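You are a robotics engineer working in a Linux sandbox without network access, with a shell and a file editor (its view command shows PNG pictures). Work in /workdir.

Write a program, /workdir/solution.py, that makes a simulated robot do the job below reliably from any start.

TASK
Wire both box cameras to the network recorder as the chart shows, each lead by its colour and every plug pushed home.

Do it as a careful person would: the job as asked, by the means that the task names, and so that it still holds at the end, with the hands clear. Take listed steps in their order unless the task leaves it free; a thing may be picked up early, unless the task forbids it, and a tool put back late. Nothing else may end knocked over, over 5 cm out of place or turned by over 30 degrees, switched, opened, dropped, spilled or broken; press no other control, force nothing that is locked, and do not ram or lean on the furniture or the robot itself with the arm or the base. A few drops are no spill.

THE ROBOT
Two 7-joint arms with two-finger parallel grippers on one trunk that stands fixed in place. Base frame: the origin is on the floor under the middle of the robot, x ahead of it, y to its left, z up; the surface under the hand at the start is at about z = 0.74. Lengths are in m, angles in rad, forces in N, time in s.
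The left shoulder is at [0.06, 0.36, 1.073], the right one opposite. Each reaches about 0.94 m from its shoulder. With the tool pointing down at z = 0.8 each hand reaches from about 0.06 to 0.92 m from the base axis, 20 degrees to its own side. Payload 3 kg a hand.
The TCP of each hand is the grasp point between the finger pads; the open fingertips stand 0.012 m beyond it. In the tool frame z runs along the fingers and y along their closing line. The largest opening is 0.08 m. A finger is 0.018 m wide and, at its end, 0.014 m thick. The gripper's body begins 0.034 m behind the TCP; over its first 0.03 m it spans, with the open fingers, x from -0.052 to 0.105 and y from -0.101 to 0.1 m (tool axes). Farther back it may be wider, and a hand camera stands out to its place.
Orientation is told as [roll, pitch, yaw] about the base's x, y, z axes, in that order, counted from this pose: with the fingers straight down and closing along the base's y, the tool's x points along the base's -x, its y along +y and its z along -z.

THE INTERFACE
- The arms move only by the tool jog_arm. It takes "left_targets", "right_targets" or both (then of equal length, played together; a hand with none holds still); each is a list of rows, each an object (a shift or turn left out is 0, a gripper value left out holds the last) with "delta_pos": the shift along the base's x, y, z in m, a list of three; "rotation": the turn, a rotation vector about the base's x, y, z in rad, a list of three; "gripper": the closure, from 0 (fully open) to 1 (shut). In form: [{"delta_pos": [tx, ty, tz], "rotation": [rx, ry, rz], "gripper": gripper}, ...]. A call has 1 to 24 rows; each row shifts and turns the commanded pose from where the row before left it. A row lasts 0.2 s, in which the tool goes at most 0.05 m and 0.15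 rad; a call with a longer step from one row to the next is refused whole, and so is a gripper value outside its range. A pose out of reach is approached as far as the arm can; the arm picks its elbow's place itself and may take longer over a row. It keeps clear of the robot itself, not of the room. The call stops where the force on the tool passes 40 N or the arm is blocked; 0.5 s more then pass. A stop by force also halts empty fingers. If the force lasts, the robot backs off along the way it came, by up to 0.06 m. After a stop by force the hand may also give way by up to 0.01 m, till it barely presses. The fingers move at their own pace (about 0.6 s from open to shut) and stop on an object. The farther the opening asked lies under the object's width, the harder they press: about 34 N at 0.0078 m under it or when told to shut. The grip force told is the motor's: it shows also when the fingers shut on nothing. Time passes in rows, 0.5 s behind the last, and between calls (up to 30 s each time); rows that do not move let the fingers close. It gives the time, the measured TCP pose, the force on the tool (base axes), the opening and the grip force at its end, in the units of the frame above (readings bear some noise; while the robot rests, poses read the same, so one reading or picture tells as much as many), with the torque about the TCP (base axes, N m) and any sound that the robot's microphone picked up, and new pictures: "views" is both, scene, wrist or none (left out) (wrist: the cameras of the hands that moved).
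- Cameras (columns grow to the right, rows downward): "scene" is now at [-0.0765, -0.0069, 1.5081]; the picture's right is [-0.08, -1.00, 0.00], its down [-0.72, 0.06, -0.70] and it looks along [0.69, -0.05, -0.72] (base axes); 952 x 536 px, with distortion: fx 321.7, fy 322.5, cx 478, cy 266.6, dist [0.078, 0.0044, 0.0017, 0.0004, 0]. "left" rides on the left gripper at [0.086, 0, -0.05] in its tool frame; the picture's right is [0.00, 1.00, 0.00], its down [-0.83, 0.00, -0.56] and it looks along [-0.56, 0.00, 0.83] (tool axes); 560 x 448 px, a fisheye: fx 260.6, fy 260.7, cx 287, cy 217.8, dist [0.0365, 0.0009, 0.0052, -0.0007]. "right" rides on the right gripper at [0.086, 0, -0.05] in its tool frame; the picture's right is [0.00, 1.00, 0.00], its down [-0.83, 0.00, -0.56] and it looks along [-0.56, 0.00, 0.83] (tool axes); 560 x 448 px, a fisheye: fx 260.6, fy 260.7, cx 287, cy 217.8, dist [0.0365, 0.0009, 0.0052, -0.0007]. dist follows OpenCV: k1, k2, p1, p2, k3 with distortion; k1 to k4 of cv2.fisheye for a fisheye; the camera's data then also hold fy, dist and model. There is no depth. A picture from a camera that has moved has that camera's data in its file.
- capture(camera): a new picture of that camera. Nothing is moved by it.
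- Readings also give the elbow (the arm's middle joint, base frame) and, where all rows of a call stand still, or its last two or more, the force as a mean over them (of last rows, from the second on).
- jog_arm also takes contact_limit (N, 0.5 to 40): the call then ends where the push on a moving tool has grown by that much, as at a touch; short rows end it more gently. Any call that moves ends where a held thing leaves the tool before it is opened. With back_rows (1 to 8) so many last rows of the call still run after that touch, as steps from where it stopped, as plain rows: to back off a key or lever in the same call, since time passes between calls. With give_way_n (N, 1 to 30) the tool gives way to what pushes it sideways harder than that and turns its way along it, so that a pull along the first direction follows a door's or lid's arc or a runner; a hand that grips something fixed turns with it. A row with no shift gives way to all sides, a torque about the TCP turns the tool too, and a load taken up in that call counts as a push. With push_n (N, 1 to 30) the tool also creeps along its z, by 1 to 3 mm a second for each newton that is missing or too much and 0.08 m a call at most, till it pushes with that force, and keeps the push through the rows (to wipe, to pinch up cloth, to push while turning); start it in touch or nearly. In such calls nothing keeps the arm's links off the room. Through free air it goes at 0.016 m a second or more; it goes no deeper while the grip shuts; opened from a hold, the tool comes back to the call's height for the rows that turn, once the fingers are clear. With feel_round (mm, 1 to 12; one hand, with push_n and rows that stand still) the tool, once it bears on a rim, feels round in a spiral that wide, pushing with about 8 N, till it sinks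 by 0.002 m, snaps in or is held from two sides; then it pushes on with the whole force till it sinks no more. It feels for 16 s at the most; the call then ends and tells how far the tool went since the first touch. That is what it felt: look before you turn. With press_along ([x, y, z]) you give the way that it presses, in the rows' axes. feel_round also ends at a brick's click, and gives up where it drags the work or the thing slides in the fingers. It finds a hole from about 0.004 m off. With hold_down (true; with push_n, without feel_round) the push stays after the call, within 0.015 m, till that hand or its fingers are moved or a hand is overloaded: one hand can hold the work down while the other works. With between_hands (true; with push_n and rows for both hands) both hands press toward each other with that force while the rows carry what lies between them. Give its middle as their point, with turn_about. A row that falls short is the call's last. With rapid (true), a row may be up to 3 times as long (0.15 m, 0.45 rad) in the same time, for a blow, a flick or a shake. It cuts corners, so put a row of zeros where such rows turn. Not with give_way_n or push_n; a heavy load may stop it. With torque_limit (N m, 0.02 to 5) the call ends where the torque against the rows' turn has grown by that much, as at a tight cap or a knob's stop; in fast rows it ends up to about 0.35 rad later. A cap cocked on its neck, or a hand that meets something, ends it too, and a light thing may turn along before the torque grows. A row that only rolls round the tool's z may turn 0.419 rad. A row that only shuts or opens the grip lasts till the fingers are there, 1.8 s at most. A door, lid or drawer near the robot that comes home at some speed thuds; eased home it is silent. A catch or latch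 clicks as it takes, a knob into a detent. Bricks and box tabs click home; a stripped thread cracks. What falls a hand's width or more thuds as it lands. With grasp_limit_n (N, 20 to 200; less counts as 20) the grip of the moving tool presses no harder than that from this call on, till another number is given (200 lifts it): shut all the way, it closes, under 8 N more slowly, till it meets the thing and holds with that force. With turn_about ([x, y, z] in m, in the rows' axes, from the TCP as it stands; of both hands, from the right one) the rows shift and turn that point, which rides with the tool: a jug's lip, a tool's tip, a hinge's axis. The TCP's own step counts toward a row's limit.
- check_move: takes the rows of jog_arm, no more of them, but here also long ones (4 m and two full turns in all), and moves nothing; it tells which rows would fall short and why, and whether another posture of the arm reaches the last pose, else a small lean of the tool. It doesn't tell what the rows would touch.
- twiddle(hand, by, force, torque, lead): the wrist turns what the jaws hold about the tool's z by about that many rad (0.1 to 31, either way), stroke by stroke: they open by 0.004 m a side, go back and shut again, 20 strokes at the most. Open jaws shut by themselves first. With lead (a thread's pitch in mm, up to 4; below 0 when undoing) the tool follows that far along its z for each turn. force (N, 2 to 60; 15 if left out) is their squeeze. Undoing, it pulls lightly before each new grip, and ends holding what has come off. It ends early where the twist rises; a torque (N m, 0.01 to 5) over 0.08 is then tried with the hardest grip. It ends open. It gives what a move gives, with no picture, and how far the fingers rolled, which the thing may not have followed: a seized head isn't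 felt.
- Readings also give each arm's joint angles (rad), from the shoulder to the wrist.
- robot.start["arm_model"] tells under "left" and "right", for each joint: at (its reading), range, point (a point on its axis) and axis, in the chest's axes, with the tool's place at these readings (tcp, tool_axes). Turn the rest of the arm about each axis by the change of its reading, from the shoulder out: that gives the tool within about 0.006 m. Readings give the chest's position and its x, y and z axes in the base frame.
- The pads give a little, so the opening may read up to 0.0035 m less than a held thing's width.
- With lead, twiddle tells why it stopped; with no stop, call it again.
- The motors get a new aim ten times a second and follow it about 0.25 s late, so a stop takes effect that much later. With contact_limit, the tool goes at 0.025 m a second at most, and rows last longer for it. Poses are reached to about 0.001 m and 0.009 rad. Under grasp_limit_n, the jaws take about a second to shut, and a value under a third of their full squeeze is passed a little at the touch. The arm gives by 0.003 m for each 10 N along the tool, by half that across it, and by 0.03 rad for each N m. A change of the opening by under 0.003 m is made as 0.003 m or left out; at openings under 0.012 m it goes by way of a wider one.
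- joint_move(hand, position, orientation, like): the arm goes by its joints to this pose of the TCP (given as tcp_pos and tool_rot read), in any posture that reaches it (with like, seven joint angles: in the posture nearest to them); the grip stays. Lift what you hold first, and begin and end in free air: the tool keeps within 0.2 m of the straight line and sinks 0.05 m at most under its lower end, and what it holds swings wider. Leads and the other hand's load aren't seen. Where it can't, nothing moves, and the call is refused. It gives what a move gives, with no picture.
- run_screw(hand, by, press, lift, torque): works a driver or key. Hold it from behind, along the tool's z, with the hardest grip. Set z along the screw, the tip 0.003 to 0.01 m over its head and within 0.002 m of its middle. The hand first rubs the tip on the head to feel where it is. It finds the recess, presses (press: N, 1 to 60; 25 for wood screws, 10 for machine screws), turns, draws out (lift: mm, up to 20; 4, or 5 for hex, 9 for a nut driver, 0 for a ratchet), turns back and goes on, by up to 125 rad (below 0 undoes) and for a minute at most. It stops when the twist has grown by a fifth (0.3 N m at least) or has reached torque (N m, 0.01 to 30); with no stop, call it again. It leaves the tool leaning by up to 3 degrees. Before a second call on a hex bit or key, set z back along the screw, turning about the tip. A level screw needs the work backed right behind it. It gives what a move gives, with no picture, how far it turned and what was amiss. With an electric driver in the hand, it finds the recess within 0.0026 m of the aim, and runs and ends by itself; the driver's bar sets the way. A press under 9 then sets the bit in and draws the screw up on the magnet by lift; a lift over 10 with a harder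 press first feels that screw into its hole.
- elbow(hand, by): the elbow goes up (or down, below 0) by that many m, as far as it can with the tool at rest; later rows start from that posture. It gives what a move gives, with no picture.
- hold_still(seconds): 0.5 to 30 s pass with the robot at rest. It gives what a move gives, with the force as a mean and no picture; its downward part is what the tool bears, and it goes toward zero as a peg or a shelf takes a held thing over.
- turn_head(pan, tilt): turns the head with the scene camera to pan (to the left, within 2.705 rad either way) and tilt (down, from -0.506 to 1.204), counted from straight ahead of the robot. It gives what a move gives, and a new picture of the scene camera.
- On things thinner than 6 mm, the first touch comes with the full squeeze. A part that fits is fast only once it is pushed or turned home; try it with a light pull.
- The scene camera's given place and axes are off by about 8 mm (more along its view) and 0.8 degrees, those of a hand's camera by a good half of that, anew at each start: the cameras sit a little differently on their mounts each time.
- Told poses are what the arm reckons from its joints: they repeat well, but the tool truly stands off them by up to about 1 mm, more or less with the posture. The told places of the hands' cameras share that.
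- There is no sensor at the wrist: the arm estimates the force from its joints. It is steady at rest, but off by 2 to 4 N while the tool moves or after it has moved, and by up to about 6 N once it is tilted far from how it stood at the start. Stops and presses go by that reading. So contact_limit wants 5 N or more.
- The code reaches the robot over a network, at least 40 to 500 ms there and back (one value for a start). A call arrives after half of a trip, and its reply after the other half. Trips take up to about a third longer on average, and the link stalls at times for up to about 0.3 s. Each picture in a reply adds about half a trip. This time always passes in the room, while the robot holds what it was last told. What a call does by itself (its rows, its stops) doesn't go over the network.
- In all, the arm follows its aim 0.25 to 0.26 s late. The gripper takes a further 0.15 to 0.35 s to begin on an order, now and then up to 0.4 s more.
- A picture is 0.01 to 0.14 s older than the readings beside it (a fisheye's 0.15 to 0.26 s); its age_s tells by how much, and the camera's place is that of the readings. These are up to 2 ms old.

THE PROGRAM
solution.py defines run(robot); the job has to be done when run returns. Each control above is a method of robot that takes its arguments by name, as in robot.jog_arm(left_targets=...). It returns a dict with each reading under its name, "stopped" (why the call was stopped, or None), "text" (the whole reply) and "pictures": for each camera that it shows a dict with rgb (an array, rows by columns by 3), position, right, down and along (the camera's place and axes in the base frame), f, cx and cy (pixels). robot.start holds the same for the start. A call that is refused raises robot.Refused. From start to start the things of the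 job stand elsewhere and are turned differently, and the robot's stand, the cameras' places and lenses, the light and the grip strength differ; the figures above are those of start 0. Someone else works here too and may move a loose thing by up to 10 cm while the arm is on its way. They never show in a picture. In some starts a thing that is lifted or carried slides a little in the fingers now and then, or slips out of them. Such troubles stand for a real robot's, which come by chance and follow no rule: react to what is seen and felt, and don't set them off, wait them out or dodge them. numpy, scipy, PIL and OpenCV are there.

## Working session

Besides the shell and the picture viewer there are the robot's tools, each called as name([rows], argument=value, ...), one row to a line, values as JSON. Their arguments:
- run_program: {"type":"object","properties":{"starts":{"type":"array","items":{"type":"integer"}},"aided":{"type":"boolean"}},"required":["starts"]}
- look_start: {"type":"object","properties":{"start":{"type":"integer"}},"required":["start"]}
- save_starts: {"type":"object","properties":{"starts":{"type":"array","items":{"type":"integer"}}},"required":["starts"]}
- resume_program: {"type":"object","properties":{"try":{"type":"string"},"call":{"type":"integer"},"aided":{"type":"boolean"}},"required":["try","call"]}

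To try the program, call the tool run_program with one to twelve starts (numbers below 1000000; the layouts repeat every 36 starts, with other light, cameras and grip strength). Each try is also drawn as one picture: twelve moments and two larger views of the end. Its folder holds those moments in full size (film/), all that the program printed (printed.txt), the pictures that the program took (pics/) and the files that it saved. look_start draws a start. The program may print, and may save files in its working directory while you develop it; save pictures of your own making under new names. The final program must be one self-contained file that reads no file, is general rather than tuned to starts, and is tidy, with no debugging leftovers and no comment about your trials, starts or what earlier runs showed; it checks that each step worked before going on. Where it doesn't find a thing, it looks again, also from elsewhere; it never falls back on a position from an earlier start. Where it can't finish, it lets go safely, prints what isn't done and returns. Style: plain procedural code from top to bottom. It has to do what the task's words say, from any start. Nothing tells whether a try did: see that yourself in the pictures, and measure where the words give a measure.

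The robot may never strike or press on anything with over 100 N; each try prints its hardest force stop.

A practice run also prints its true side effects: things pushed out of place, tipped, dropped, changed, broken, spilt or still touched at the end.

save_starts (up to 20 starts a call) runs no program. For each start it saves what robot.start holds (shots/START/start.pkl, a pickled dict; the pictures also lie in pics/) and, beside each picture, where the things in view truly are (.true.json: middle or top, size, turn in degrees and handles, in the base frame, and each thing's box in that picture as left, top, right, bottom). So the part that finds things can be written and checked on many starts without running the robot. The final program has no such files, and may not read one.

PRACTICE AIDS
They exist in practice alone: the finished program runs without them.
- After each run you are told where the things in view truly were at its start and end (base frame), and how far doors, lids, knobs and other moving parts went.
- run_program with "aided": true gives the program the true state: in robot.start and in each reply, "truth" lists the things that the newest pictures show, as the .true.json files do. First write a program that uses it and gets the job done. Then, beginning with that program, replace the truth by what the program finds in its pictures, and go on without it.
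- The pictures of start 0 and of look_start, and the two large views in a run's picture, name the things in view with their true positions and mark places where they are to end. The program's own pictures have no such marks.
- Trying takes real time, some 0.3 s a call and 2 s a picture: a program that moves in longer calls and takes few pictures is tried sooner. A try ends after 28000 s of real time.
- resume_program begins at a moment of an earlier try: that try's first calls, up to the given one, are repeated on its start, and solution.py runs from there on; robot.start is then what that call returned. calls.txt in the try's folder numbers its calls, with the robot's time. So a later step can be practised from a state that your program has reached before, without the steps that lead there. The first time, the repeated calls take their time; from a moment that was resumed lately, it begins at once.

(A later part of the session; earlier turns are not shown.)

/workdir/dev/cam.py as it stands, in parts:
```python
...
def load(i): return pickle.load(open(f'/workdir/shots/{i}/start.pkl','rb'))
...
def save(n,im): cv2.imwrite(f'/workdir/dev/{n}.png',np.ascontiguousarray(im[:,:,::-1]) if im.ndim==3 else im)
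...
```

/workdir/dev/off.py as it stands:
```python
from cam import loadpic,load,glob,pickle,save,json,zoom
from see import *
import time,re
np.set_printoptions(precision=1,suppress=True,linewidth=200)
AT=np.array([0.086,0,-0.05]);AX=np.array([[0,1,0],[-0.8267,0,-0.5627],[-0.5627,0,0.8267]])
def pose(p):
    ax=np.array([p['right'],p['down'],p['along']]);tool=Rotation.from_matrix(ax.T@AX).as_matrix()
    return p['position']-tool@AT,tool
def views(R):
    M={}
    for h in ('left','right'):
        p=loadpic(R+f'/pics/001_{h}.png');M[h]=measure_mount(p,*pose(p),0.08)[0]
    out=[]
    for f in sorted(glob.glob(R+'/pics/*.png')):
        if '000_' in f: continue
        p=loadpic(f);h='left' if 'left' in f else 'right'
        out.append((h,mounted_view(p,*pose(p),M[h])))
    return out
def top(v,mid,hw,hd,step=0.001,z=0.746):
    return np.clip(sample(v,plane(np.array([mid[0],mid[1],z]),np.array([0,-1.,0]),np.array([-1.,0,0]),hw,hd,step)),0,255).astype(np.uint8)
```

run_program(starts=[147601,148216,148831,149444,150059,150673,151286,151900,152514,153128,153743,154357], aided=false)

```text
start 147601: the program ran to its end; ended at 361 s after 193 calls; force stops 0; side effects: none; picture: runs/028_start147601/film.png
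truly, at the start (base frame, m): blue network lead middle [0.547, 0.125, 0.743]; blue network plug middle [0.666, 0.275, 0.746], turned -87.0 degrees; blue network plug middle [0.682, -0.01, 0.747], turned -87.0 degrees; red power lead middle [0.667, 0.041, 0.743]; red power plug middle [0.762, 0.1, 0.746], turned -102.0 degrees; red power plug middle [0.73, -0.051, 0.746], turned -102.0 degrees; yellow network lead middle [0.597, -0.265, 0.742]; yellow network plug middle [0.71, -0.419, 0.746], turned -95.0 degrees; yellow network plug middle [0.736, -0.135, 0.746], turned -95.0 degrees; green power lead middle [0.639, -0.225, 0.743]; green power plug middle [0.686, -0.327, 0.746], turned -111.0 degrees; green power plug middle [0.742, -0.183, 0.746], turned -111.0 degrees
truly, at the end (base frame, m): blue network lead middle [0.651, 0.061, 0.754]; blue network plug middle [0.767, 0.232, 0.78], turned -90.0 degrees; blue network plug middle [0.767, -0.114, 0.78], turned -90.0 degrees; red power lead middle [0.685, 0.113, 0.769]; red power plug middle [0.765, 0.19, 0.78], turned -90.0 degrees; red power plug middle [0.765, 0.036, 0.78], turned -90.0 degrees; yellow network lead middle [0.665, -0.213, 0.754]; yellow network plug middle [0.767, -0.41, 0.78], turned -90.0 degrees; yellow network plug middle [0.767, -0.014, 0.78], turned -90.0 degrees; green power lead middle [0.685, -0.291, 0.769]; green power plug middle [0.765, -0.368, 0.78], turned -89.0 degrees; green power plug middle [0.765, -0.214, 0.78], turned -90.0 degrees; sensor block middle [0.588, -0.569, 0.75], turned -98.0 degrees; sensor cradle middle [0.678, -0.569, 0.749], turned -80.0 degrees
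Both cameras are wired.

start 148216: the program ran to its end; ended at 329 s after 185 calls; force stops 0; side effects: none; picture: runs/028_start148216/film.png
truly, at the start (base frame, m): blue network lead middle [0.527, 0.135, 0.742]; blue network plug middle [0.603, 0.311, 0.746], turned -72.0 degrees; blue network plug middle [0.693, 0.04, 0.746], turned -72.0 degrees; red power lead middle [0.618, 0.13, 0.743]; red power plug middle [0.663, 0.233, 0.746], turned -68.0 degrees; red power plug middle [0.723, 0.09, 0.746], turned -67.0 degrees; yellow network lead middle [0.536, -0.177, 0.742]; yellow network plug middle [0.678, -0.304, 0.746], turned -83.0 degrees; yellow network plug middle [0.645, -0.021, 0.746], turned -83.0 degrees; green power lead middle [0.613, -0.147, 0.743]; green power plug middle [0.671, -0.243, 0.746], turned -105.0 degrees; green power plug middle [0.71, -0.093, 0.746], turned -105.0 degrees; sensor block middle [0.588, -0.469, 0.75], turned -98.0 degrees; sensor cradle middle [0.678, -0.469, 0.749], turned -80.0 degrees
truly, at the end (base frame, m): blue network lead middle [0.651, 0.161, 0.753]; blue network plug middle [0.766, 0.332, 0.78], turned -90.0 degrees; blue network plug middle [0.767, -0.014, 0.78], turned -90.0 degrees; red power lead middle [0.685, 0.213, 0.769]; red power plug middle [0.765, 0.29, 0.78], turned -90.0 degrees; red power plug middle [0.765, 0.136, 0.78], turned -90.0 degrees; yellow network lead middle [0.665, -0.112, 0.755]; yellow network plug middle [0.766, -0.31, 0.78], turned -90.0 degrees; yellow network plug middle [0.766, 0.086, 0.78], turned -90.0 degrees; green power lead middle [0.684, -0.191, 0.772]; green power plug middle [0.764, -0.268, 0.781], turned -90.0 degrees; green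 power plug middle [0.765, -0.114, 0.78], turned -90.0 degrees; sensor block middle [0.588, -0.469, 0.75], turned -98.0 degrees; sensor cradle middle [0.678, -0.469, 0.749], turned -80.0 degrees; camera board middle [0.778, -0.474, 0.756], turned -90.0 degrees; dome base middle [0.64, -0.598, 0.756], turned -65.0 degrees
Both cameras are wired.

start 148831: the program ran to its end; ended at 318 s after 177 calls; force stops 0; side effects: none; picture: runs/028_start148831/film.png
truly, at the start (base frame, m): blue network lead middle [0.55, 0.232, 0.742]; blue network plug middle [0.713, 0.333, 0.746], turned -107.0 degrees; blue network plug middle [0.631, 0.06, 0.746], turned -107.0 degrees; red power lead middle [0.629, 0.129, 0.743]; red power plug middle [0.701, 0.201, 0.746], turned -83.0 degrees; red power plug middle [0.719, 0.047, 0.746], turned -83.0 degrees; yellow network lead middle [0.539, -0.177, 0.742]; yellow network plug middle [0.642, -0.338, 0.746], turned -99.0 degrees; yellow network plug middle [0.687, -0.056, 0.746], turned -99.0 degrees; green power lead middle [0.655, -0.223, 0.743]; green power plug middle [0.741, -0.295, 0.746], turned -86.0 degrees; green power plug middle [0.73, -0.14, 0.746], turned -86.0 degrees; sensor block middle [0.588, -0.469, 0.75], turned -98.0 degrees; sensor cradle middle [0.678, -0.469, 0.749], turned -80.0 degrees
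truly, at the end (base frame, m): blue network lead middle [0.651, 0.161, 0.754]; blue network plug middle [0.766, 0.332, 0.78], turned -90.0 degrees; blue network plug middle [0.766, -0.013, 0.78], turned -90.0 degrees; red power lead middle [0.685, 0.227, 0.771]; red power plug middle [0.764, 0.29, 0.78], turned -90.0 degrees; red power plug middle [0.764, 0.136, 0.781], turned -90.0 degrees; yellow network lead middle [0.665, -0.112, 0.755]; yellow network plug middle [0.767, -0.309, 0.78], turned -90.0 degrees; yellow network plug middle [0.766, 0.086, 0.78], turned -90.0 degrees; green power lead middle [0.685, -0.19, 0.769]; green power plug middle [0.765, -0.268, 0.78], turned -90.0 degrees; green power plug middle [0.765, -0.114, 0.78], turned -90.0 degrees; sensor block middle [0.588, -0.469, 0.75], turned -98.0 degrees; sensor cradle middle [0.678, -0.469, 0.749], turned -80.0 degrees; camera board middle [0.778, -0.474, 0.756], turned -90.0 degrees; dome base middle [0.64, -0.598, 0.756], turned -65.0 degrees
Both cameras are wired.

start 149444: the program ran to its end; ended at 394 s after 207 calls; force stops 0; side effects: none; picture: runs/028_start149444/film.png
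truly, at the start (base frame, m): blue network lead middle [0.54, 0.214, 0.742]; blue network plug middle [0.692, 0.331, 0.746], turned -101.0 degrees; blue network plug middle [0.638, 0.051, 0.746], turned -101.0 degrees; red power lead middle [0.543, 0.16, 0.743]; red power plug middle [0.618, 0.243, 0.746], turned -86.0 degrees; red power plug middle [0.629, 0.088, 0.746], turned -86.0 degrees; yellow network lead middle [0.599, -0.204, 0.742]; yellow network plug middle [0.754, -0.316, 0.746], turned -78.0 degrees; yellow network plug middle [0.693, -0.038, 0.746], turned -78.0 degrees; green power lead middle [0.61, -0.21, 0.743]; green power plug middle [0.702, -0.273, 0.746], turned -80.0 degrees; green power plug middle [0.676, -0.12, 0.746], turned -80.0 degrees; sensor block middle [0.588, -0.469, 0.75], turned -98.0 degrees
truly, at the end (base frame, m): blue network lead middle [0.652, 0.16, 0.753]; blue network plug middle [0.766, 0.332, 0.78], turned -90.0 degrees; blue network plug middle [0.766, -0.014, 0.78], turned -90.0 degrees; red power lead middle [0.685, 0.213, 0.768]; red power plug middle [0.765, 0.29, 0.78], turned -90.0 degrees; red power plug middle [0.765, 0.136, 0.78], turned -90.0 degrees; yellow network lead middle [0.664, -0.112, 0.755]; yellow network plug middle [0.767, -0.31, 0.78], turned -90.0 degrees; yellow network plug middle [0.766, 0.086, 0.78], turned -90.0 degrees; green power lead middle [0.685, -0.192, 0.769]; green power plug middle [0.765, -0.268, 0.78], turned -89.0 degrees; green power plug middle [0.765, -0.114, 0.78], turned -89.0 degrees; sensor block middle [0.588, -0.469, 0.75], turned -98.0 degrees; sensor cradle middle [0.678, -0.469, 0.749], turned -80.0 degrees; camera board middle [0.778, -0.474, 0.756],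 turned -90.0 degrees; dome base middle [0.64, -0.598, 0.756], turned -65.0 degrees
Both cameras are wired.

start 150059: the program ran to its end; ended at 403 s after 217 calls; force stops 0; side effects: none; picture: runs/028_start150059/film.png
truly, at the start (base frame, m): blue network lead middle [0.5, 0.167, 0.742]; blue network plug middle [0.632, 0.305, 0.746], turned -92.0 degrees; blue network plug middle [0.621, 0.02, 0.746], turned -92.0 degrees; red power lead middle [0.567, 0.134, 0.743]; red power plug middle [0.618, 0.234, 0.746], turned -71.0 degrees; red power plug middle [0.669, 0.087, 0.746], turned -71.0 degrees; yellow network lead middle [0.526, -0.163, 0.742]; yellow network plug middle [0.633, -0.321, 0.746], turned -98.0 degrees; yellow network plug middle [0.67, -0.038, 0.746], turned -98.0 degrees; green power lead middle [0.632, -0.227, 0.743]; green power plug middle [0.735, -0.271, 0.746], turned -69.0 degrees; green power plug middle [0.68, -0.126, 0.746], turned -69.0 degrees; sensor cradle middle [0.678, -0.469, 0.749], turned -80.0 degrees; sensor block middle [0.588, -0.469, 0.75], turned -98.0 degrees; camera board middle [0.778, -0.474, 0.756], turned -90.0 degrees; dome base middle [0.64, -0.598, 0.756], turned -65.0 degrees
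truly, at the end (base frame, m): blue network lead middle [0.651, 0.161, 0.753]; blue network plug middle [0.766, 0.332, 0.78], turned -90.0 degrees; blue network plug middle [0.767, -0.013, 0.78], turned -90.0 degrees; red power lead middle [0.685, 0.213, 0.769]; red power plug middle [0.765, 0.29, 0.78], turned -90.0 degrees; red power plug middle [0.765, 0.136, 0.78], turned -90.0 degrees; yellow network lead middle [0.665, -0.112, 0.755]; yellow network plug middle [0.767, -0.31, 0.78], turned -90.0 degrees; yellow network plug middle [0.767, 0.086, 0.78], turned -90.0 degrees; green power lead middle [0.684, -0.191, 0.773]; green power plug middle [0.765, -0.268, 0.78], turned -90.0 degrees; green power plug middle [0.764, -0.114, 0.781], turned -90.0 degrees; sensor block middle [0.588, -0.469, 0.75], turned -98.0 degrees; sensor cradle middle [0.678, -0.469, 0.749], turned -80.0 degrees; camera board middle [0.778, -0.474, 0.756], turned -90.0 degrees; dome base middle [0.64, -0.598, 0.756], turned -65.0 degrees
Both cameras are wired.

start 150673: the program ran to its end; ended at 306 s after 164 calls; force stops 0; side effects: none; picture: runs/028_start150673/film.png
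truly, at the start (base frame, m): blue network lead middle [0.596, 0.188, 0.742]; blue network plug middle [0.724, 0.33, 0.746], turned -90.0 degrees; blue network plug middle [0.724, 0.045, 0.746], turned -90.0 degrees; red power lead middle [0.591, 0.168, 0.743]; red power plug middle [0.683, 0.23, 0.746], turned -101.0 degrees; red power plug middle [0.656, 0.077, 0.746], turned -99.0 degrees; yellow network lead middle [0.52, -0.222, 0.742]; yellow network plug middle [0.681, -0.324, 0.746], turned -74.0 degrees; yellow network plug middle [0.602, -0.05, 0.746], turned -74.0 degrees; green power lead middle [0.608, -0.144, 0.743]; green power plug middle [0.695, -0.214, 0.746], turned -85.0 degrees; green power plug middle [0.682, -0.06, 0.746], turned -85.0 degrees; sensor block middle [0.588, -0.469, 0.75], turned -98.0 degrees; sensor cradle middle [0.678, -0.469, 0.749], turned -80.0 degrees
truly, at the end (base frame, m): blue network lead middle [0.651, 0.162, 0.754]; blue network plug middle [0.766, 0.332, 0.78], turned -90.0 degrees; blue network plug middle [0.766, -0.013, 0.78], turned -90.0 degrees; red power lead middle [0.685, 0.213, 0.768]; red power plug middle [0.765, 0.29, 0.78], turned -90.0 degrees; red power plug middle [0.765, 0.136, 0.78], turned -90.0 degrees; yellow network lead middle [0.665, -0.112, 0.755]; yellow network plug middle [0.767, -0.31, 0.78], turned -90.0 degrees; yellow network plug middle [0.766, 0.086, 0.78], turned -90.0 degrees; green power lead middle [0.685, -0.19, 0.77]; green power plug middle [0.765, -0.268, 0.781], turned -90.0 degrees; green power plug middle [0.765, -0.114, 0.78], turned -90.0 degrees; sensor block middle [0.588, -0.469, 0.75], turned -98.0 degrees; sensor cradle middle [0.678, -0.469, 0.749],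 turned -80.0 degrees; camera board middle [0.778, -0.474, 0.756], turned -90.0 degrees; dome base middle [0.64, -0.598, 0.756], turned -65.0 degrees
Both cameras are wired.

start 151286: the program ran to its end; ended at 367 s after 198 calls; force stops 0; side effects: none; picture: runs/028_start151286/film.png
truly, at the start (base frame, m): blue network lead middle [0.572, 0.22, 0.742]; blue network plug middle [0.695, 0.365, 0.746], turned -88.0 degrees; blue network plug middle [0.703, 0.081, 0.746], turned -89.0 degrees; red power lead middle [0.645, 0.267, 0.743]; red power plug middle [0.747, 0.315, 0.746], turned -109.0 degrees; red power plug middle [0.697, 0.168, 0.746], turned -109.0 degrees; yellow network lead middle [0.54, -0.091, 0.742]; yellow network plug middle [0.594, -0.274, 0.746], turned -115.0 degrees; yellow network plug middle [0.716, -0.017, 0.746], turned -115.0 degrees; green power lead middle [0.558, -0.101, 0.743]; green power plug middle [0.589, -0.209, 0.746], turned -120.0 degrees; green power plug middle [0.667, -0.075, 0.746], turned -120.0 degrees; sensor block middle [0.588, -0.469, 0.75], turned -98.0 degrees; sensor cradle middle [0.678, -0.469, 0.749], turned -80.0 degrees; camera board middle [0.778, -0.474, 0.756], turned -90.0 degrees
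truly, at the end (base frame, m): blue network lead middle [0.651, 0.161, 0.753]; blue network plug middle [0.766, 0.332, 0.78], turned -90.0 degrees; blue network plug middle [0.767, -0.013, 0.78], turned -90.0 degrees; red power lead middle [0.685, 0.213, 0.769]; red power plug middle [0.765, 0.29, 0.78], turned -90.0 degrees; red power plug middle [0.765, 0.136, 0.78], turned -90.0 degrees; yellow network lead middle [0.665, -0.112, 0.755]; yellow network plug middle [0.767, -0.31, 0.78], turned -90.0 degrees; yellow network plug middle [0.766, 0.086, 0.78], turned -90.0 degrees; green power lead middle [0.685, -0.191, 0.77]; green power plug middle [0.765, -0.268, 0.78], turned -90.0 degrees; green power plug middle [0.764, -0.114, 0.781], turned -90.0 degrees; sensor block middle [0.588, -0.469, 0.75], turned -98.0 degrees; sensor cradle middle [0.678, -0.469, 0.749], turned -80.0 degrees; camera board middle [0.778, -0.474, 0.756], turned -90.0 degrees; dome base middle [0.64, -0.598, 0.756], turned -65.0 degrees
Both cameras are wired.

start 151900: the program ran to its end; ended at 325 s after 176 calls; force stops 0; side effects: none; picture: runs/028_start151900/film.png
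truly, at the start (base frame, m): blue network lead middle [0.571, 0.164, 0.742]; blue network plug middle [0.646, 0.34, 0.746], turned -71.0 degrees; blue network plug middle [0.737, 0.07, 0.746], turned -71.0 degrees; red power lead middle [0.57, 0.074, 0.746]; red power plug middle [0.63, 0.169, 0.746], turned -76.0 degrees; red power plug middle [0.665, 0.019, 0.746], turned -74.0 degrees; yellow network lead middle [0.463, -0.019, 0.743]; yellow network plug middle [0.542, -0.186, 0.746], turned -105.0 degrees; yellow network plug middle [0.633, 0.081, 0.747], turned -103.0 degrees; green power lead middle [0.627, -0.1, 0.743]; green power plug middle [0.666, -0.205, 0.746], turned -116.0 degrees; green power plug middle [0.733, -0.065, 0.746], turned -116.0 degrees; sensor cradle middle [0.678, -0.469, 0.749], turned -80.0 degrees; sensor block middle [0.588, -0.469, 0.75], turned -98.0 degrees; camera board middle [0.778, -0.474, 0.756], turned -90.0 degrees
truly, at the end (base frame, m): blue network lead middle [0.651, 0.161, 0.753]; blue network plug middle [0.766, 0.332, 0.78], turned -90.0 degrees; blue network plug middle [0.766, -0.013, 0.78], turned -90.0 degrees; red power lead middle [0.685, 0.213, 0.77]; red power plug middle [0.765, 0.29, 0.78], turned -90.0 degrees; red power plug middle [0.765, 0.136, 0.78], turned -90.0 degrees; yellow network lead middle [0.667, -0.115, 0.754]; yellow network plug middle [0.767, -0.309, 0.78], turned -90.0 degrees; yellow network plug middle [0.766, 0.085, 0.779], turned -87.0 degrees; green power lead middle [0.685, -0.19, 0.771]; green power plug middle [0.765, -0.268, 0.781], turned -90.0 degrees; green power plug middle [0.765, -0.114, 0.78], turned -90.0 degrees; sensor block middle [0.588, -0.469, 0.75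], turned -98.0 degrees; sensor cradle middle [0.678, -0.469, 0.749], turned -80.0 degrees; camera board middle [0.778, -0.474, 0.756], turned -90.0 degrees; dome base middle [0.64, -0.598, 0.756], turned -65.0 degrees
Both cameras are wired.

start 152514: the program ran to its end; ended at 413 s after 209 calls; force stops 0; side effects: none; picture: runs/028_start152514/film.png
truly, at the start (base frame, m): blue network lead middle [0.558, 0.085, 0.742]; blue network plug middle [0.694, 0.219, 0.746], turned -94.0 degrees; blue network plug middle [0.675, -0.065, 0.746], turned -94.0 degrees; red power lead middle [0.632, 0.153, 0.743]; red power plug middle [0.744, 0.174, 0.746], turned -124.0 degrees; red power plug middle [0.657, 0.045, 0.746], turned -124.0 degrees; yellow network lead middle [0.555, -0.249, 0.742]; yellow network plug middle [0.656, -0.412, 0.746], turned -100.0 degrees; yellow network plug middle [0.706, -0.131, 0.746], turned -100.0 degrees; green power lead middle [0.562, -0.216, 0.743]; green power plug middle [0.596, -0.323, 0.746], turned -118.0 degrees; green power plug middle [0.669, -0.186, 0.746], turned -119.0 degrees; sensor block middle [0.588, -0.569, 0.75], turned -98.0 degrees; sensor cradle middle [0.678, -0.569, 0.749], turned -80.0 degrees
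truly, at the end (base frame, m): blue network lead middle [0.652, 0.061, 0.754]; blue network plug middle [0.766, 0.232, 0.78], turned -90.0 degrees; blue network plug middle [0.767, -0.114, 0.78], turned -90.0 degrees; red power lead middle [0.684, 0.111, 0.768]; red power plug middle [0.765, 0.19, 0.78], turned -90.0 degrees; red power plug middle [0.765, 0.036, 0.78], turned -90.0 degrees; yellow network lead middle [0.665, -0.212, 0.755]; yellow network plug middle [0.767, -0.41, 0.78], turned -90.0 degrees; yellow network plug middle [0.767, -0.013, 0.78], turned -90.0 degrees; green power lead middle [0.685, -0.291, 0.77]; green power plug middle [0.765, -0.368, 0.78], turned -89.0 degrees; green power plug middle [0.765, -0.214, 0.781], turned -90.0 degrees; sensor block middle [0.588, -0.569, 0.75], turned -98.0 degrees; sensor cradle middle [0.678, -0.569, 0.749], turned -80.0 degrees
Both cameras are wired.

start 153128: the program ran to its end; ended at 364 s after 183 calls; force stops 0; side effects: none; picture: runs/028_start153128/film.png
truly, at the start (base frame, m): blue network lead middle [0.578, 0.223, 0.742]; blue network plug middle [0.726, 0.344, 0.746], turned -99.0 degrees; blue network plug middle [0.681, 0.063, 0.746], turned -99.0 degrees; red power lead middle [0.521, 0.069, 0.744]; red power plug middle [0.584, 0.161, 0.747], turned -78.0 degrees; red power plug middle [0.616, 0.007, 0.746], turned -80.0 degrees; yellow network lead middle [0.561, -0.137, 0.742]; yellow network plug middle [0.644, -0.309, 0.746], turned -106.0 degrees; yellow network plug middle [0.724, -0.035, 0.746], turned -105.0 degrees; green power lead middle [0.61, -0.158, 0.743]; green power plug middle [0.662, -0.257, 0.746], turned -109.0 degrees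; green power plug middle [0.712, -0.111, 0.746], turned -109.0 degrees; sensor block middle [0.588, -0.469, 0.75], turned -98.0 degrees; sensor cradle middle [0.678, -0.469, 0.749], turned -80.0 degrees; camera board middle [0.778, -0.474, 0.756], turned -90.0 degrees
truly, at the end (base frame, m): blue network lead middle [0.652, 0.161, 0.753]; blue network plug middle [0.766, 0.332, 0.78], turned -90.0 degrees; blue network plug middle [0.767, -0.014, 0.78], turned -90.0 degrees; red power lead middle [0.685, 0.212, 0.767]; red power plug middle [0.765, 0.29, 0.78], turned -90.0 degrees; red power plug middle [0.765, 0.136, 0.78], turned -90.0 degrees; yellow network lead middle [0.665, -0.112, 0.755]; yellow network plug middle [0.767, -0.31, 0.78], turned -90.0 degrees; yellow network plug middle [0.767, 0.086, 0.78], turned -90.0 degrees; green power lead middle [0.685, -0.19, 0.769]; green power plug middle [0.765, -0.268, 0.78], turned -91.0 degrees; green power plug middle [0.765, -0.114, 0.78], turned -90.0 degrees; sensor block middle [0.588, -0.469, 0.75], turned -98.0 degrees; sensor cradle middle [0.678, -0.469, 0.749], turned -80.0 degrees; camera board middle [0.778, -0.474, 0.756], turned -90.0 degrees; dome base middle [0.64, -0.598, 0.756], turned -65.0 degrees
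Both cameras are wired.

start 153743: the program ran to its end; ended at 420 s after 210 calls; force stops 0; side effects: none; picture: runs/028_start153743/film.png
truly, at the start (base frame, m): blue network lead middle [0.522, 0.158, 0.742]; blue network plug middle [0.619, 0.325, 0.746], turned -76.0 degrees; blue network plug middle [0.674, 0.041, 0.746], turned -79.0 degrees; red power lead middle [0.655, 0.263, 0.743]; red power plug middle [0.749, 0.324, 0.746], turned -101.0 degrees; red power plug middle [0.719, 0.171, 0.746], turned -101.0 degrees; yellow network lead middle [0.563, -0.148, 0.742]; yellow network plug middle [0.686, -0.294, 0.746], turned -91.0 degrees; yellow network plug middle [0.693, -0.009, 0.746], turned -91.0 degrees; green power lead middle [0.632, -0.215, 0.743]; green power plug middle [0.743, -0.233, 0.746], turned -55.0 degrees; green power plug middle [0.655, -0.105, 0.746], turned -55.0 degrees; sensor block middle [0.588, -0.469, 0.75], turned -98.0 degrees; sensor cradle middle [0.678, -0.469, 0.749], turned -80.0 degrees; camera board middle [0.778, -0.474, 0.756], turned -90.0 degrees; dome base middle [0.64, -0.598, 0.756], turned -65.0 degrees
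truly, at the end (base frame, m): blue network lead middle [0.652, 0.161, 0.754]; blue network plug middle [0.766, 0.332, 0.78], turned -90.0 degrees; blue network plug middle [0.766, -0.013, 0.78], turned -90.0 degrees; red power lead middle [0.684, 0.214, 0.772]; red power plug middle [0.764, 0.29, 0.781], turned -90.0 degrees; red power plug middle [0.765, 0.136, 0.78], turned -90.0 degrees; yellow network lead middle [0.665, -0.112, 0.755]; yellow network plug middle [0.766, -0.309, 0.779], turned -90.0 degrees; yellow network plug middle [0.766, 0.086, 0.78], turned -90.0 degrees; green power lead middle [0.685, -0.191, 0.768]; green power plug middle [0.765, -0.268, 0.78], turned -90.0 degrees; green power plug middle [0.765, -0.114, 0.78], turned -90.0 degrees; sensor block middle [0.588, -0.469, 0.75], turned -98.0 degrees; sensor cradle middle [0.678, -0.469, 0.749], turned -80.0 degrees; camera board middle [0.778, -0.474, 0.756], turned -90.0 degrees; dome base middle [0.64, -0.598, 0.756], turned -65.0 degrees
Both cameras are wired.

start 154357: the program ran to its end; ended at 342 s after 163 calls; force stops 0; side effects: none; picture: runs/028_start154357/film.png
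truly, at the start (base frame, m): blue network lead middle [0.578, 0.219, 0.742]; blue network plug middle [0.681, 0.38, 0.746], turned -81.0 degrees; blue network plug middle [0.726, 0.099, 0.746], turned -81.0 degrees; red power lead middle [0.586, 0.235, 0.743]; red power plug middle [0.654, 0.324, 0.746], turned -81.0 degrees; red power plug middle [0.678, 0.171, 0.746], turned -81.0 degrees; yellow network lead middle [0.572, -0.185, 0.742]; yellow network plug middle [0.734, -0.287, 0.746], turned -74.0 degrees; yellow network plug middle [0.656, -0.013, 0.746], turned -74.0 degrees; green power lead middle [0.632, -0.151, 0.743]; green power plug middle [0.726, -0.212, 0.746], turned -79.0 degrees; green power plug middle [0.697, -0.06, 0.746], turned -79.0 degrees; sensor block middle [0.588, -0.419, 0.75], turned -98.0 degrees
truly, at the end (base frame, m): blue network lead middle [0.652, 0.211, 0.754]; blue network plug middle [0.766, 0.382, 0.78], turned -90.0 degrees; blue network plug middle [0.767, 0.036, 0.78], turned -90.0 degrees; red power lead middle [0.684, 0.263, 0.771]; red power plug middle [0.765, 0.34, 0.78], turned -90.0 degrees; red power plug middle [0.764, 0.186, 0.781], turned -90.0 degrees; yellow network lead middle [0.665, -0.062, 0.755]; yellow network plug middle [0.767, -0.26, 0.78], turned -90.0 degrees; yellow network plug middle [0.766, 0.136, 0.78], turned -90.0 degrees; green power lead middle [0.685, -0.141, 0.77]; green power plug middle [0.765, -0.218, 0.78], turned -90.0 degrees; green power plug middle [0.765, -0.064, 0.78], turned -90.0 degrees; sensor block middle [0.588, -0.419, 0.75], turned -98.0 degrees; sensor cradle middle [0.678, -0.419, 0.749], turned -80.0 degrees; camera board middle [0.778, -0.424, 0.756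], turned -90.0 degrees; dome base middle [0.64, -0.548, 0.756], turned -65.0 degrees
Both cameras are wired.
```

```bash
cd /workdir/dev; cat > steps.py <<'EOF'
# per try: the kinds of pictures taken between surveys (h hover, c hold check) and the number of calls of each step
import sys,glob,json,numpy as np
from scipy.spatial.transform import Rotation
AT=np.array([0.086,0,-0.05]);AX=np.array([[0,1,0],[-0.8267,0,-0.5627],[-0.5627,0,0.8267]])
for d in sorted(glob.glob(f'/workdir/runs/{sys.argv[1]}_start*'),key=lambda d:int(d.split('start')[-1])):
    seq=[]
    for f in sorted(glob.glob(d+'/pics/*.json')):
        if '000_' in f or 'true' in f: continue
        p=json.load(open(f)); ax=np.array([p['right'],p['down'],p['along']]); tool=Rotation.from_matrix(ax.T@AX).as_matrix()
        tcp=np.array(p['position'])-tool@AT
        k='S' if 0.955<tcp[2]<0.965 and tool[0,2]<-0.05 else 'c' if tcp[2]<0.81 else 'h' if tcp[2]<0.842 else 'f' if tcp[2]<0.86 else '-'
        seq.append(k)
    s=''.join(seq).replace('SS','|'); s=s[s.index('|'):]
    print(d.split('_')[-1],s,'carried to a socket:',sum('c' in x for x in s.split('|')),'checks:',s.count('c'),'hover only:',sum('h' in x and 'c' not in x for x in s.split('|')))
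EOF
python3 steps.py 027; python3 steps.py 025 | sed -n 6p
```

```text
start324017 |hc|hc|hc|||hc|hc||hc|h|hc|hc|fff carried to a socket: 8 checks: 8 hover only: 1
start324845 |hc|hc|hc|||hc|hc||hc|h|hc|hc|fff carried to a socket: 8 checks: 8 hover only: 1
start325673 |hc|hc|hc|||hc|hc||hc|h|hc||hc|fff carried to a socket: 8 checks: 8 hover only: 1
start326501 |hc|hc|hc|||hc|hc||hc|h|hc|hc|fff carried to a socket: 8 checks: 8 hover only: 1
start327329 |hc|hc|hc|||hc|hc||hc|h|hc|hc|fff carried to a socket: 8 checks: 8 hover only: 1
start328157 |hc|hc|hc|||hc|hc||h|hc|h|hc|hc|fff carried to a socket: 8 checks: 8 hover only: 2
start55272 |hc|hc|hc|hc|hc|hc|hc|hc|||hc|fff carried to a socket: 9 checks: 9 hover only: 0
```

```bash
cd /workdir/dev; python3 steps.py 028; python3 - <<'EOF'
from off import *
from PIL import Image
vs=views('/workdir/runs/028_start151900')
h,v=vs[-2]; print(h,v['tcp'])
sv=[v for h,v in vs if 0.955<v['tcp'][2]<0.965 and v['tool'][0,2]<-0.05]
a=top(v,[0.755,0.06],0.11,0.05,0.00025,0.783)
l,r=top(sv[-2],[0.68,0.0],0.44,0.14,0.001,0.765),top(sv[-1],[0.68,0.0],0.44,0.14,0.001,0.765)
l[:,440:]=r[:,440:]
Image.fromarray(np.vstack([a,l])).save('t.png')
EOF
```

```text
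start147601 |hc|hc|hc|h||hc|hc|hc|hc|hc|fff carried to a socket: 8 checks: 8 hover only: 1
start148216 |hc|hc|hc|hc|hc|hc|h|hc|hc|fff carried to a socket: 8 checks: 8 hover only: 1
start148831 ||hc|hc|hc|hc|hc|hc|hc|hc|fff carried to a socket: 8 checks: 8 hover only: 0
start149444 |hc|hc|||hc|hc||hc|hc|h|hc|hc|fff carried to a socket: 8 checks: 8 hover only: 1
start150059 ||hc|hc|hc|h|hc|hc|hc|hc|h|hc|hc|fff carried to a socket: 9 checks: 9 hover only: 2
start150673 |hc|hc|hc|hc|hc|hc|hc|hc|fff carried to a socket: 8 checks: 8 hover only: 0
start151286 ||hc|hc|hc|hc|hc|hc|h|hc|hc|fff carried to a socket: 8 checks: 8 hover only: 1
start151900 |hc|hc|hc|hc|hc|hc|hc||hc|fff carried to a socket: 8 checks: 8 hover only: 0
start152514 |hc|hc|h|hc||hc|hc|hc|h|hc|hc|fff carried to a socket: 8 checks: 8 hover only: 2
start153128 |hc|hc|hc|hc|hc|hc|h|hc|hc|fff carried to a socket: 8 checks: 8 hover only: 1
start153743 ||hc|hc|h|hc|hc|hc|hc|h|hc|hc|fff carried to a socket: 8 checks: 8 hover only: 2
start154357 |hc|hc|hc|hc|hc|hc|hc|hc|fff carried to a socket: 8 checks: 8 hover only: 0
left [0.7 0.  0.8]
```

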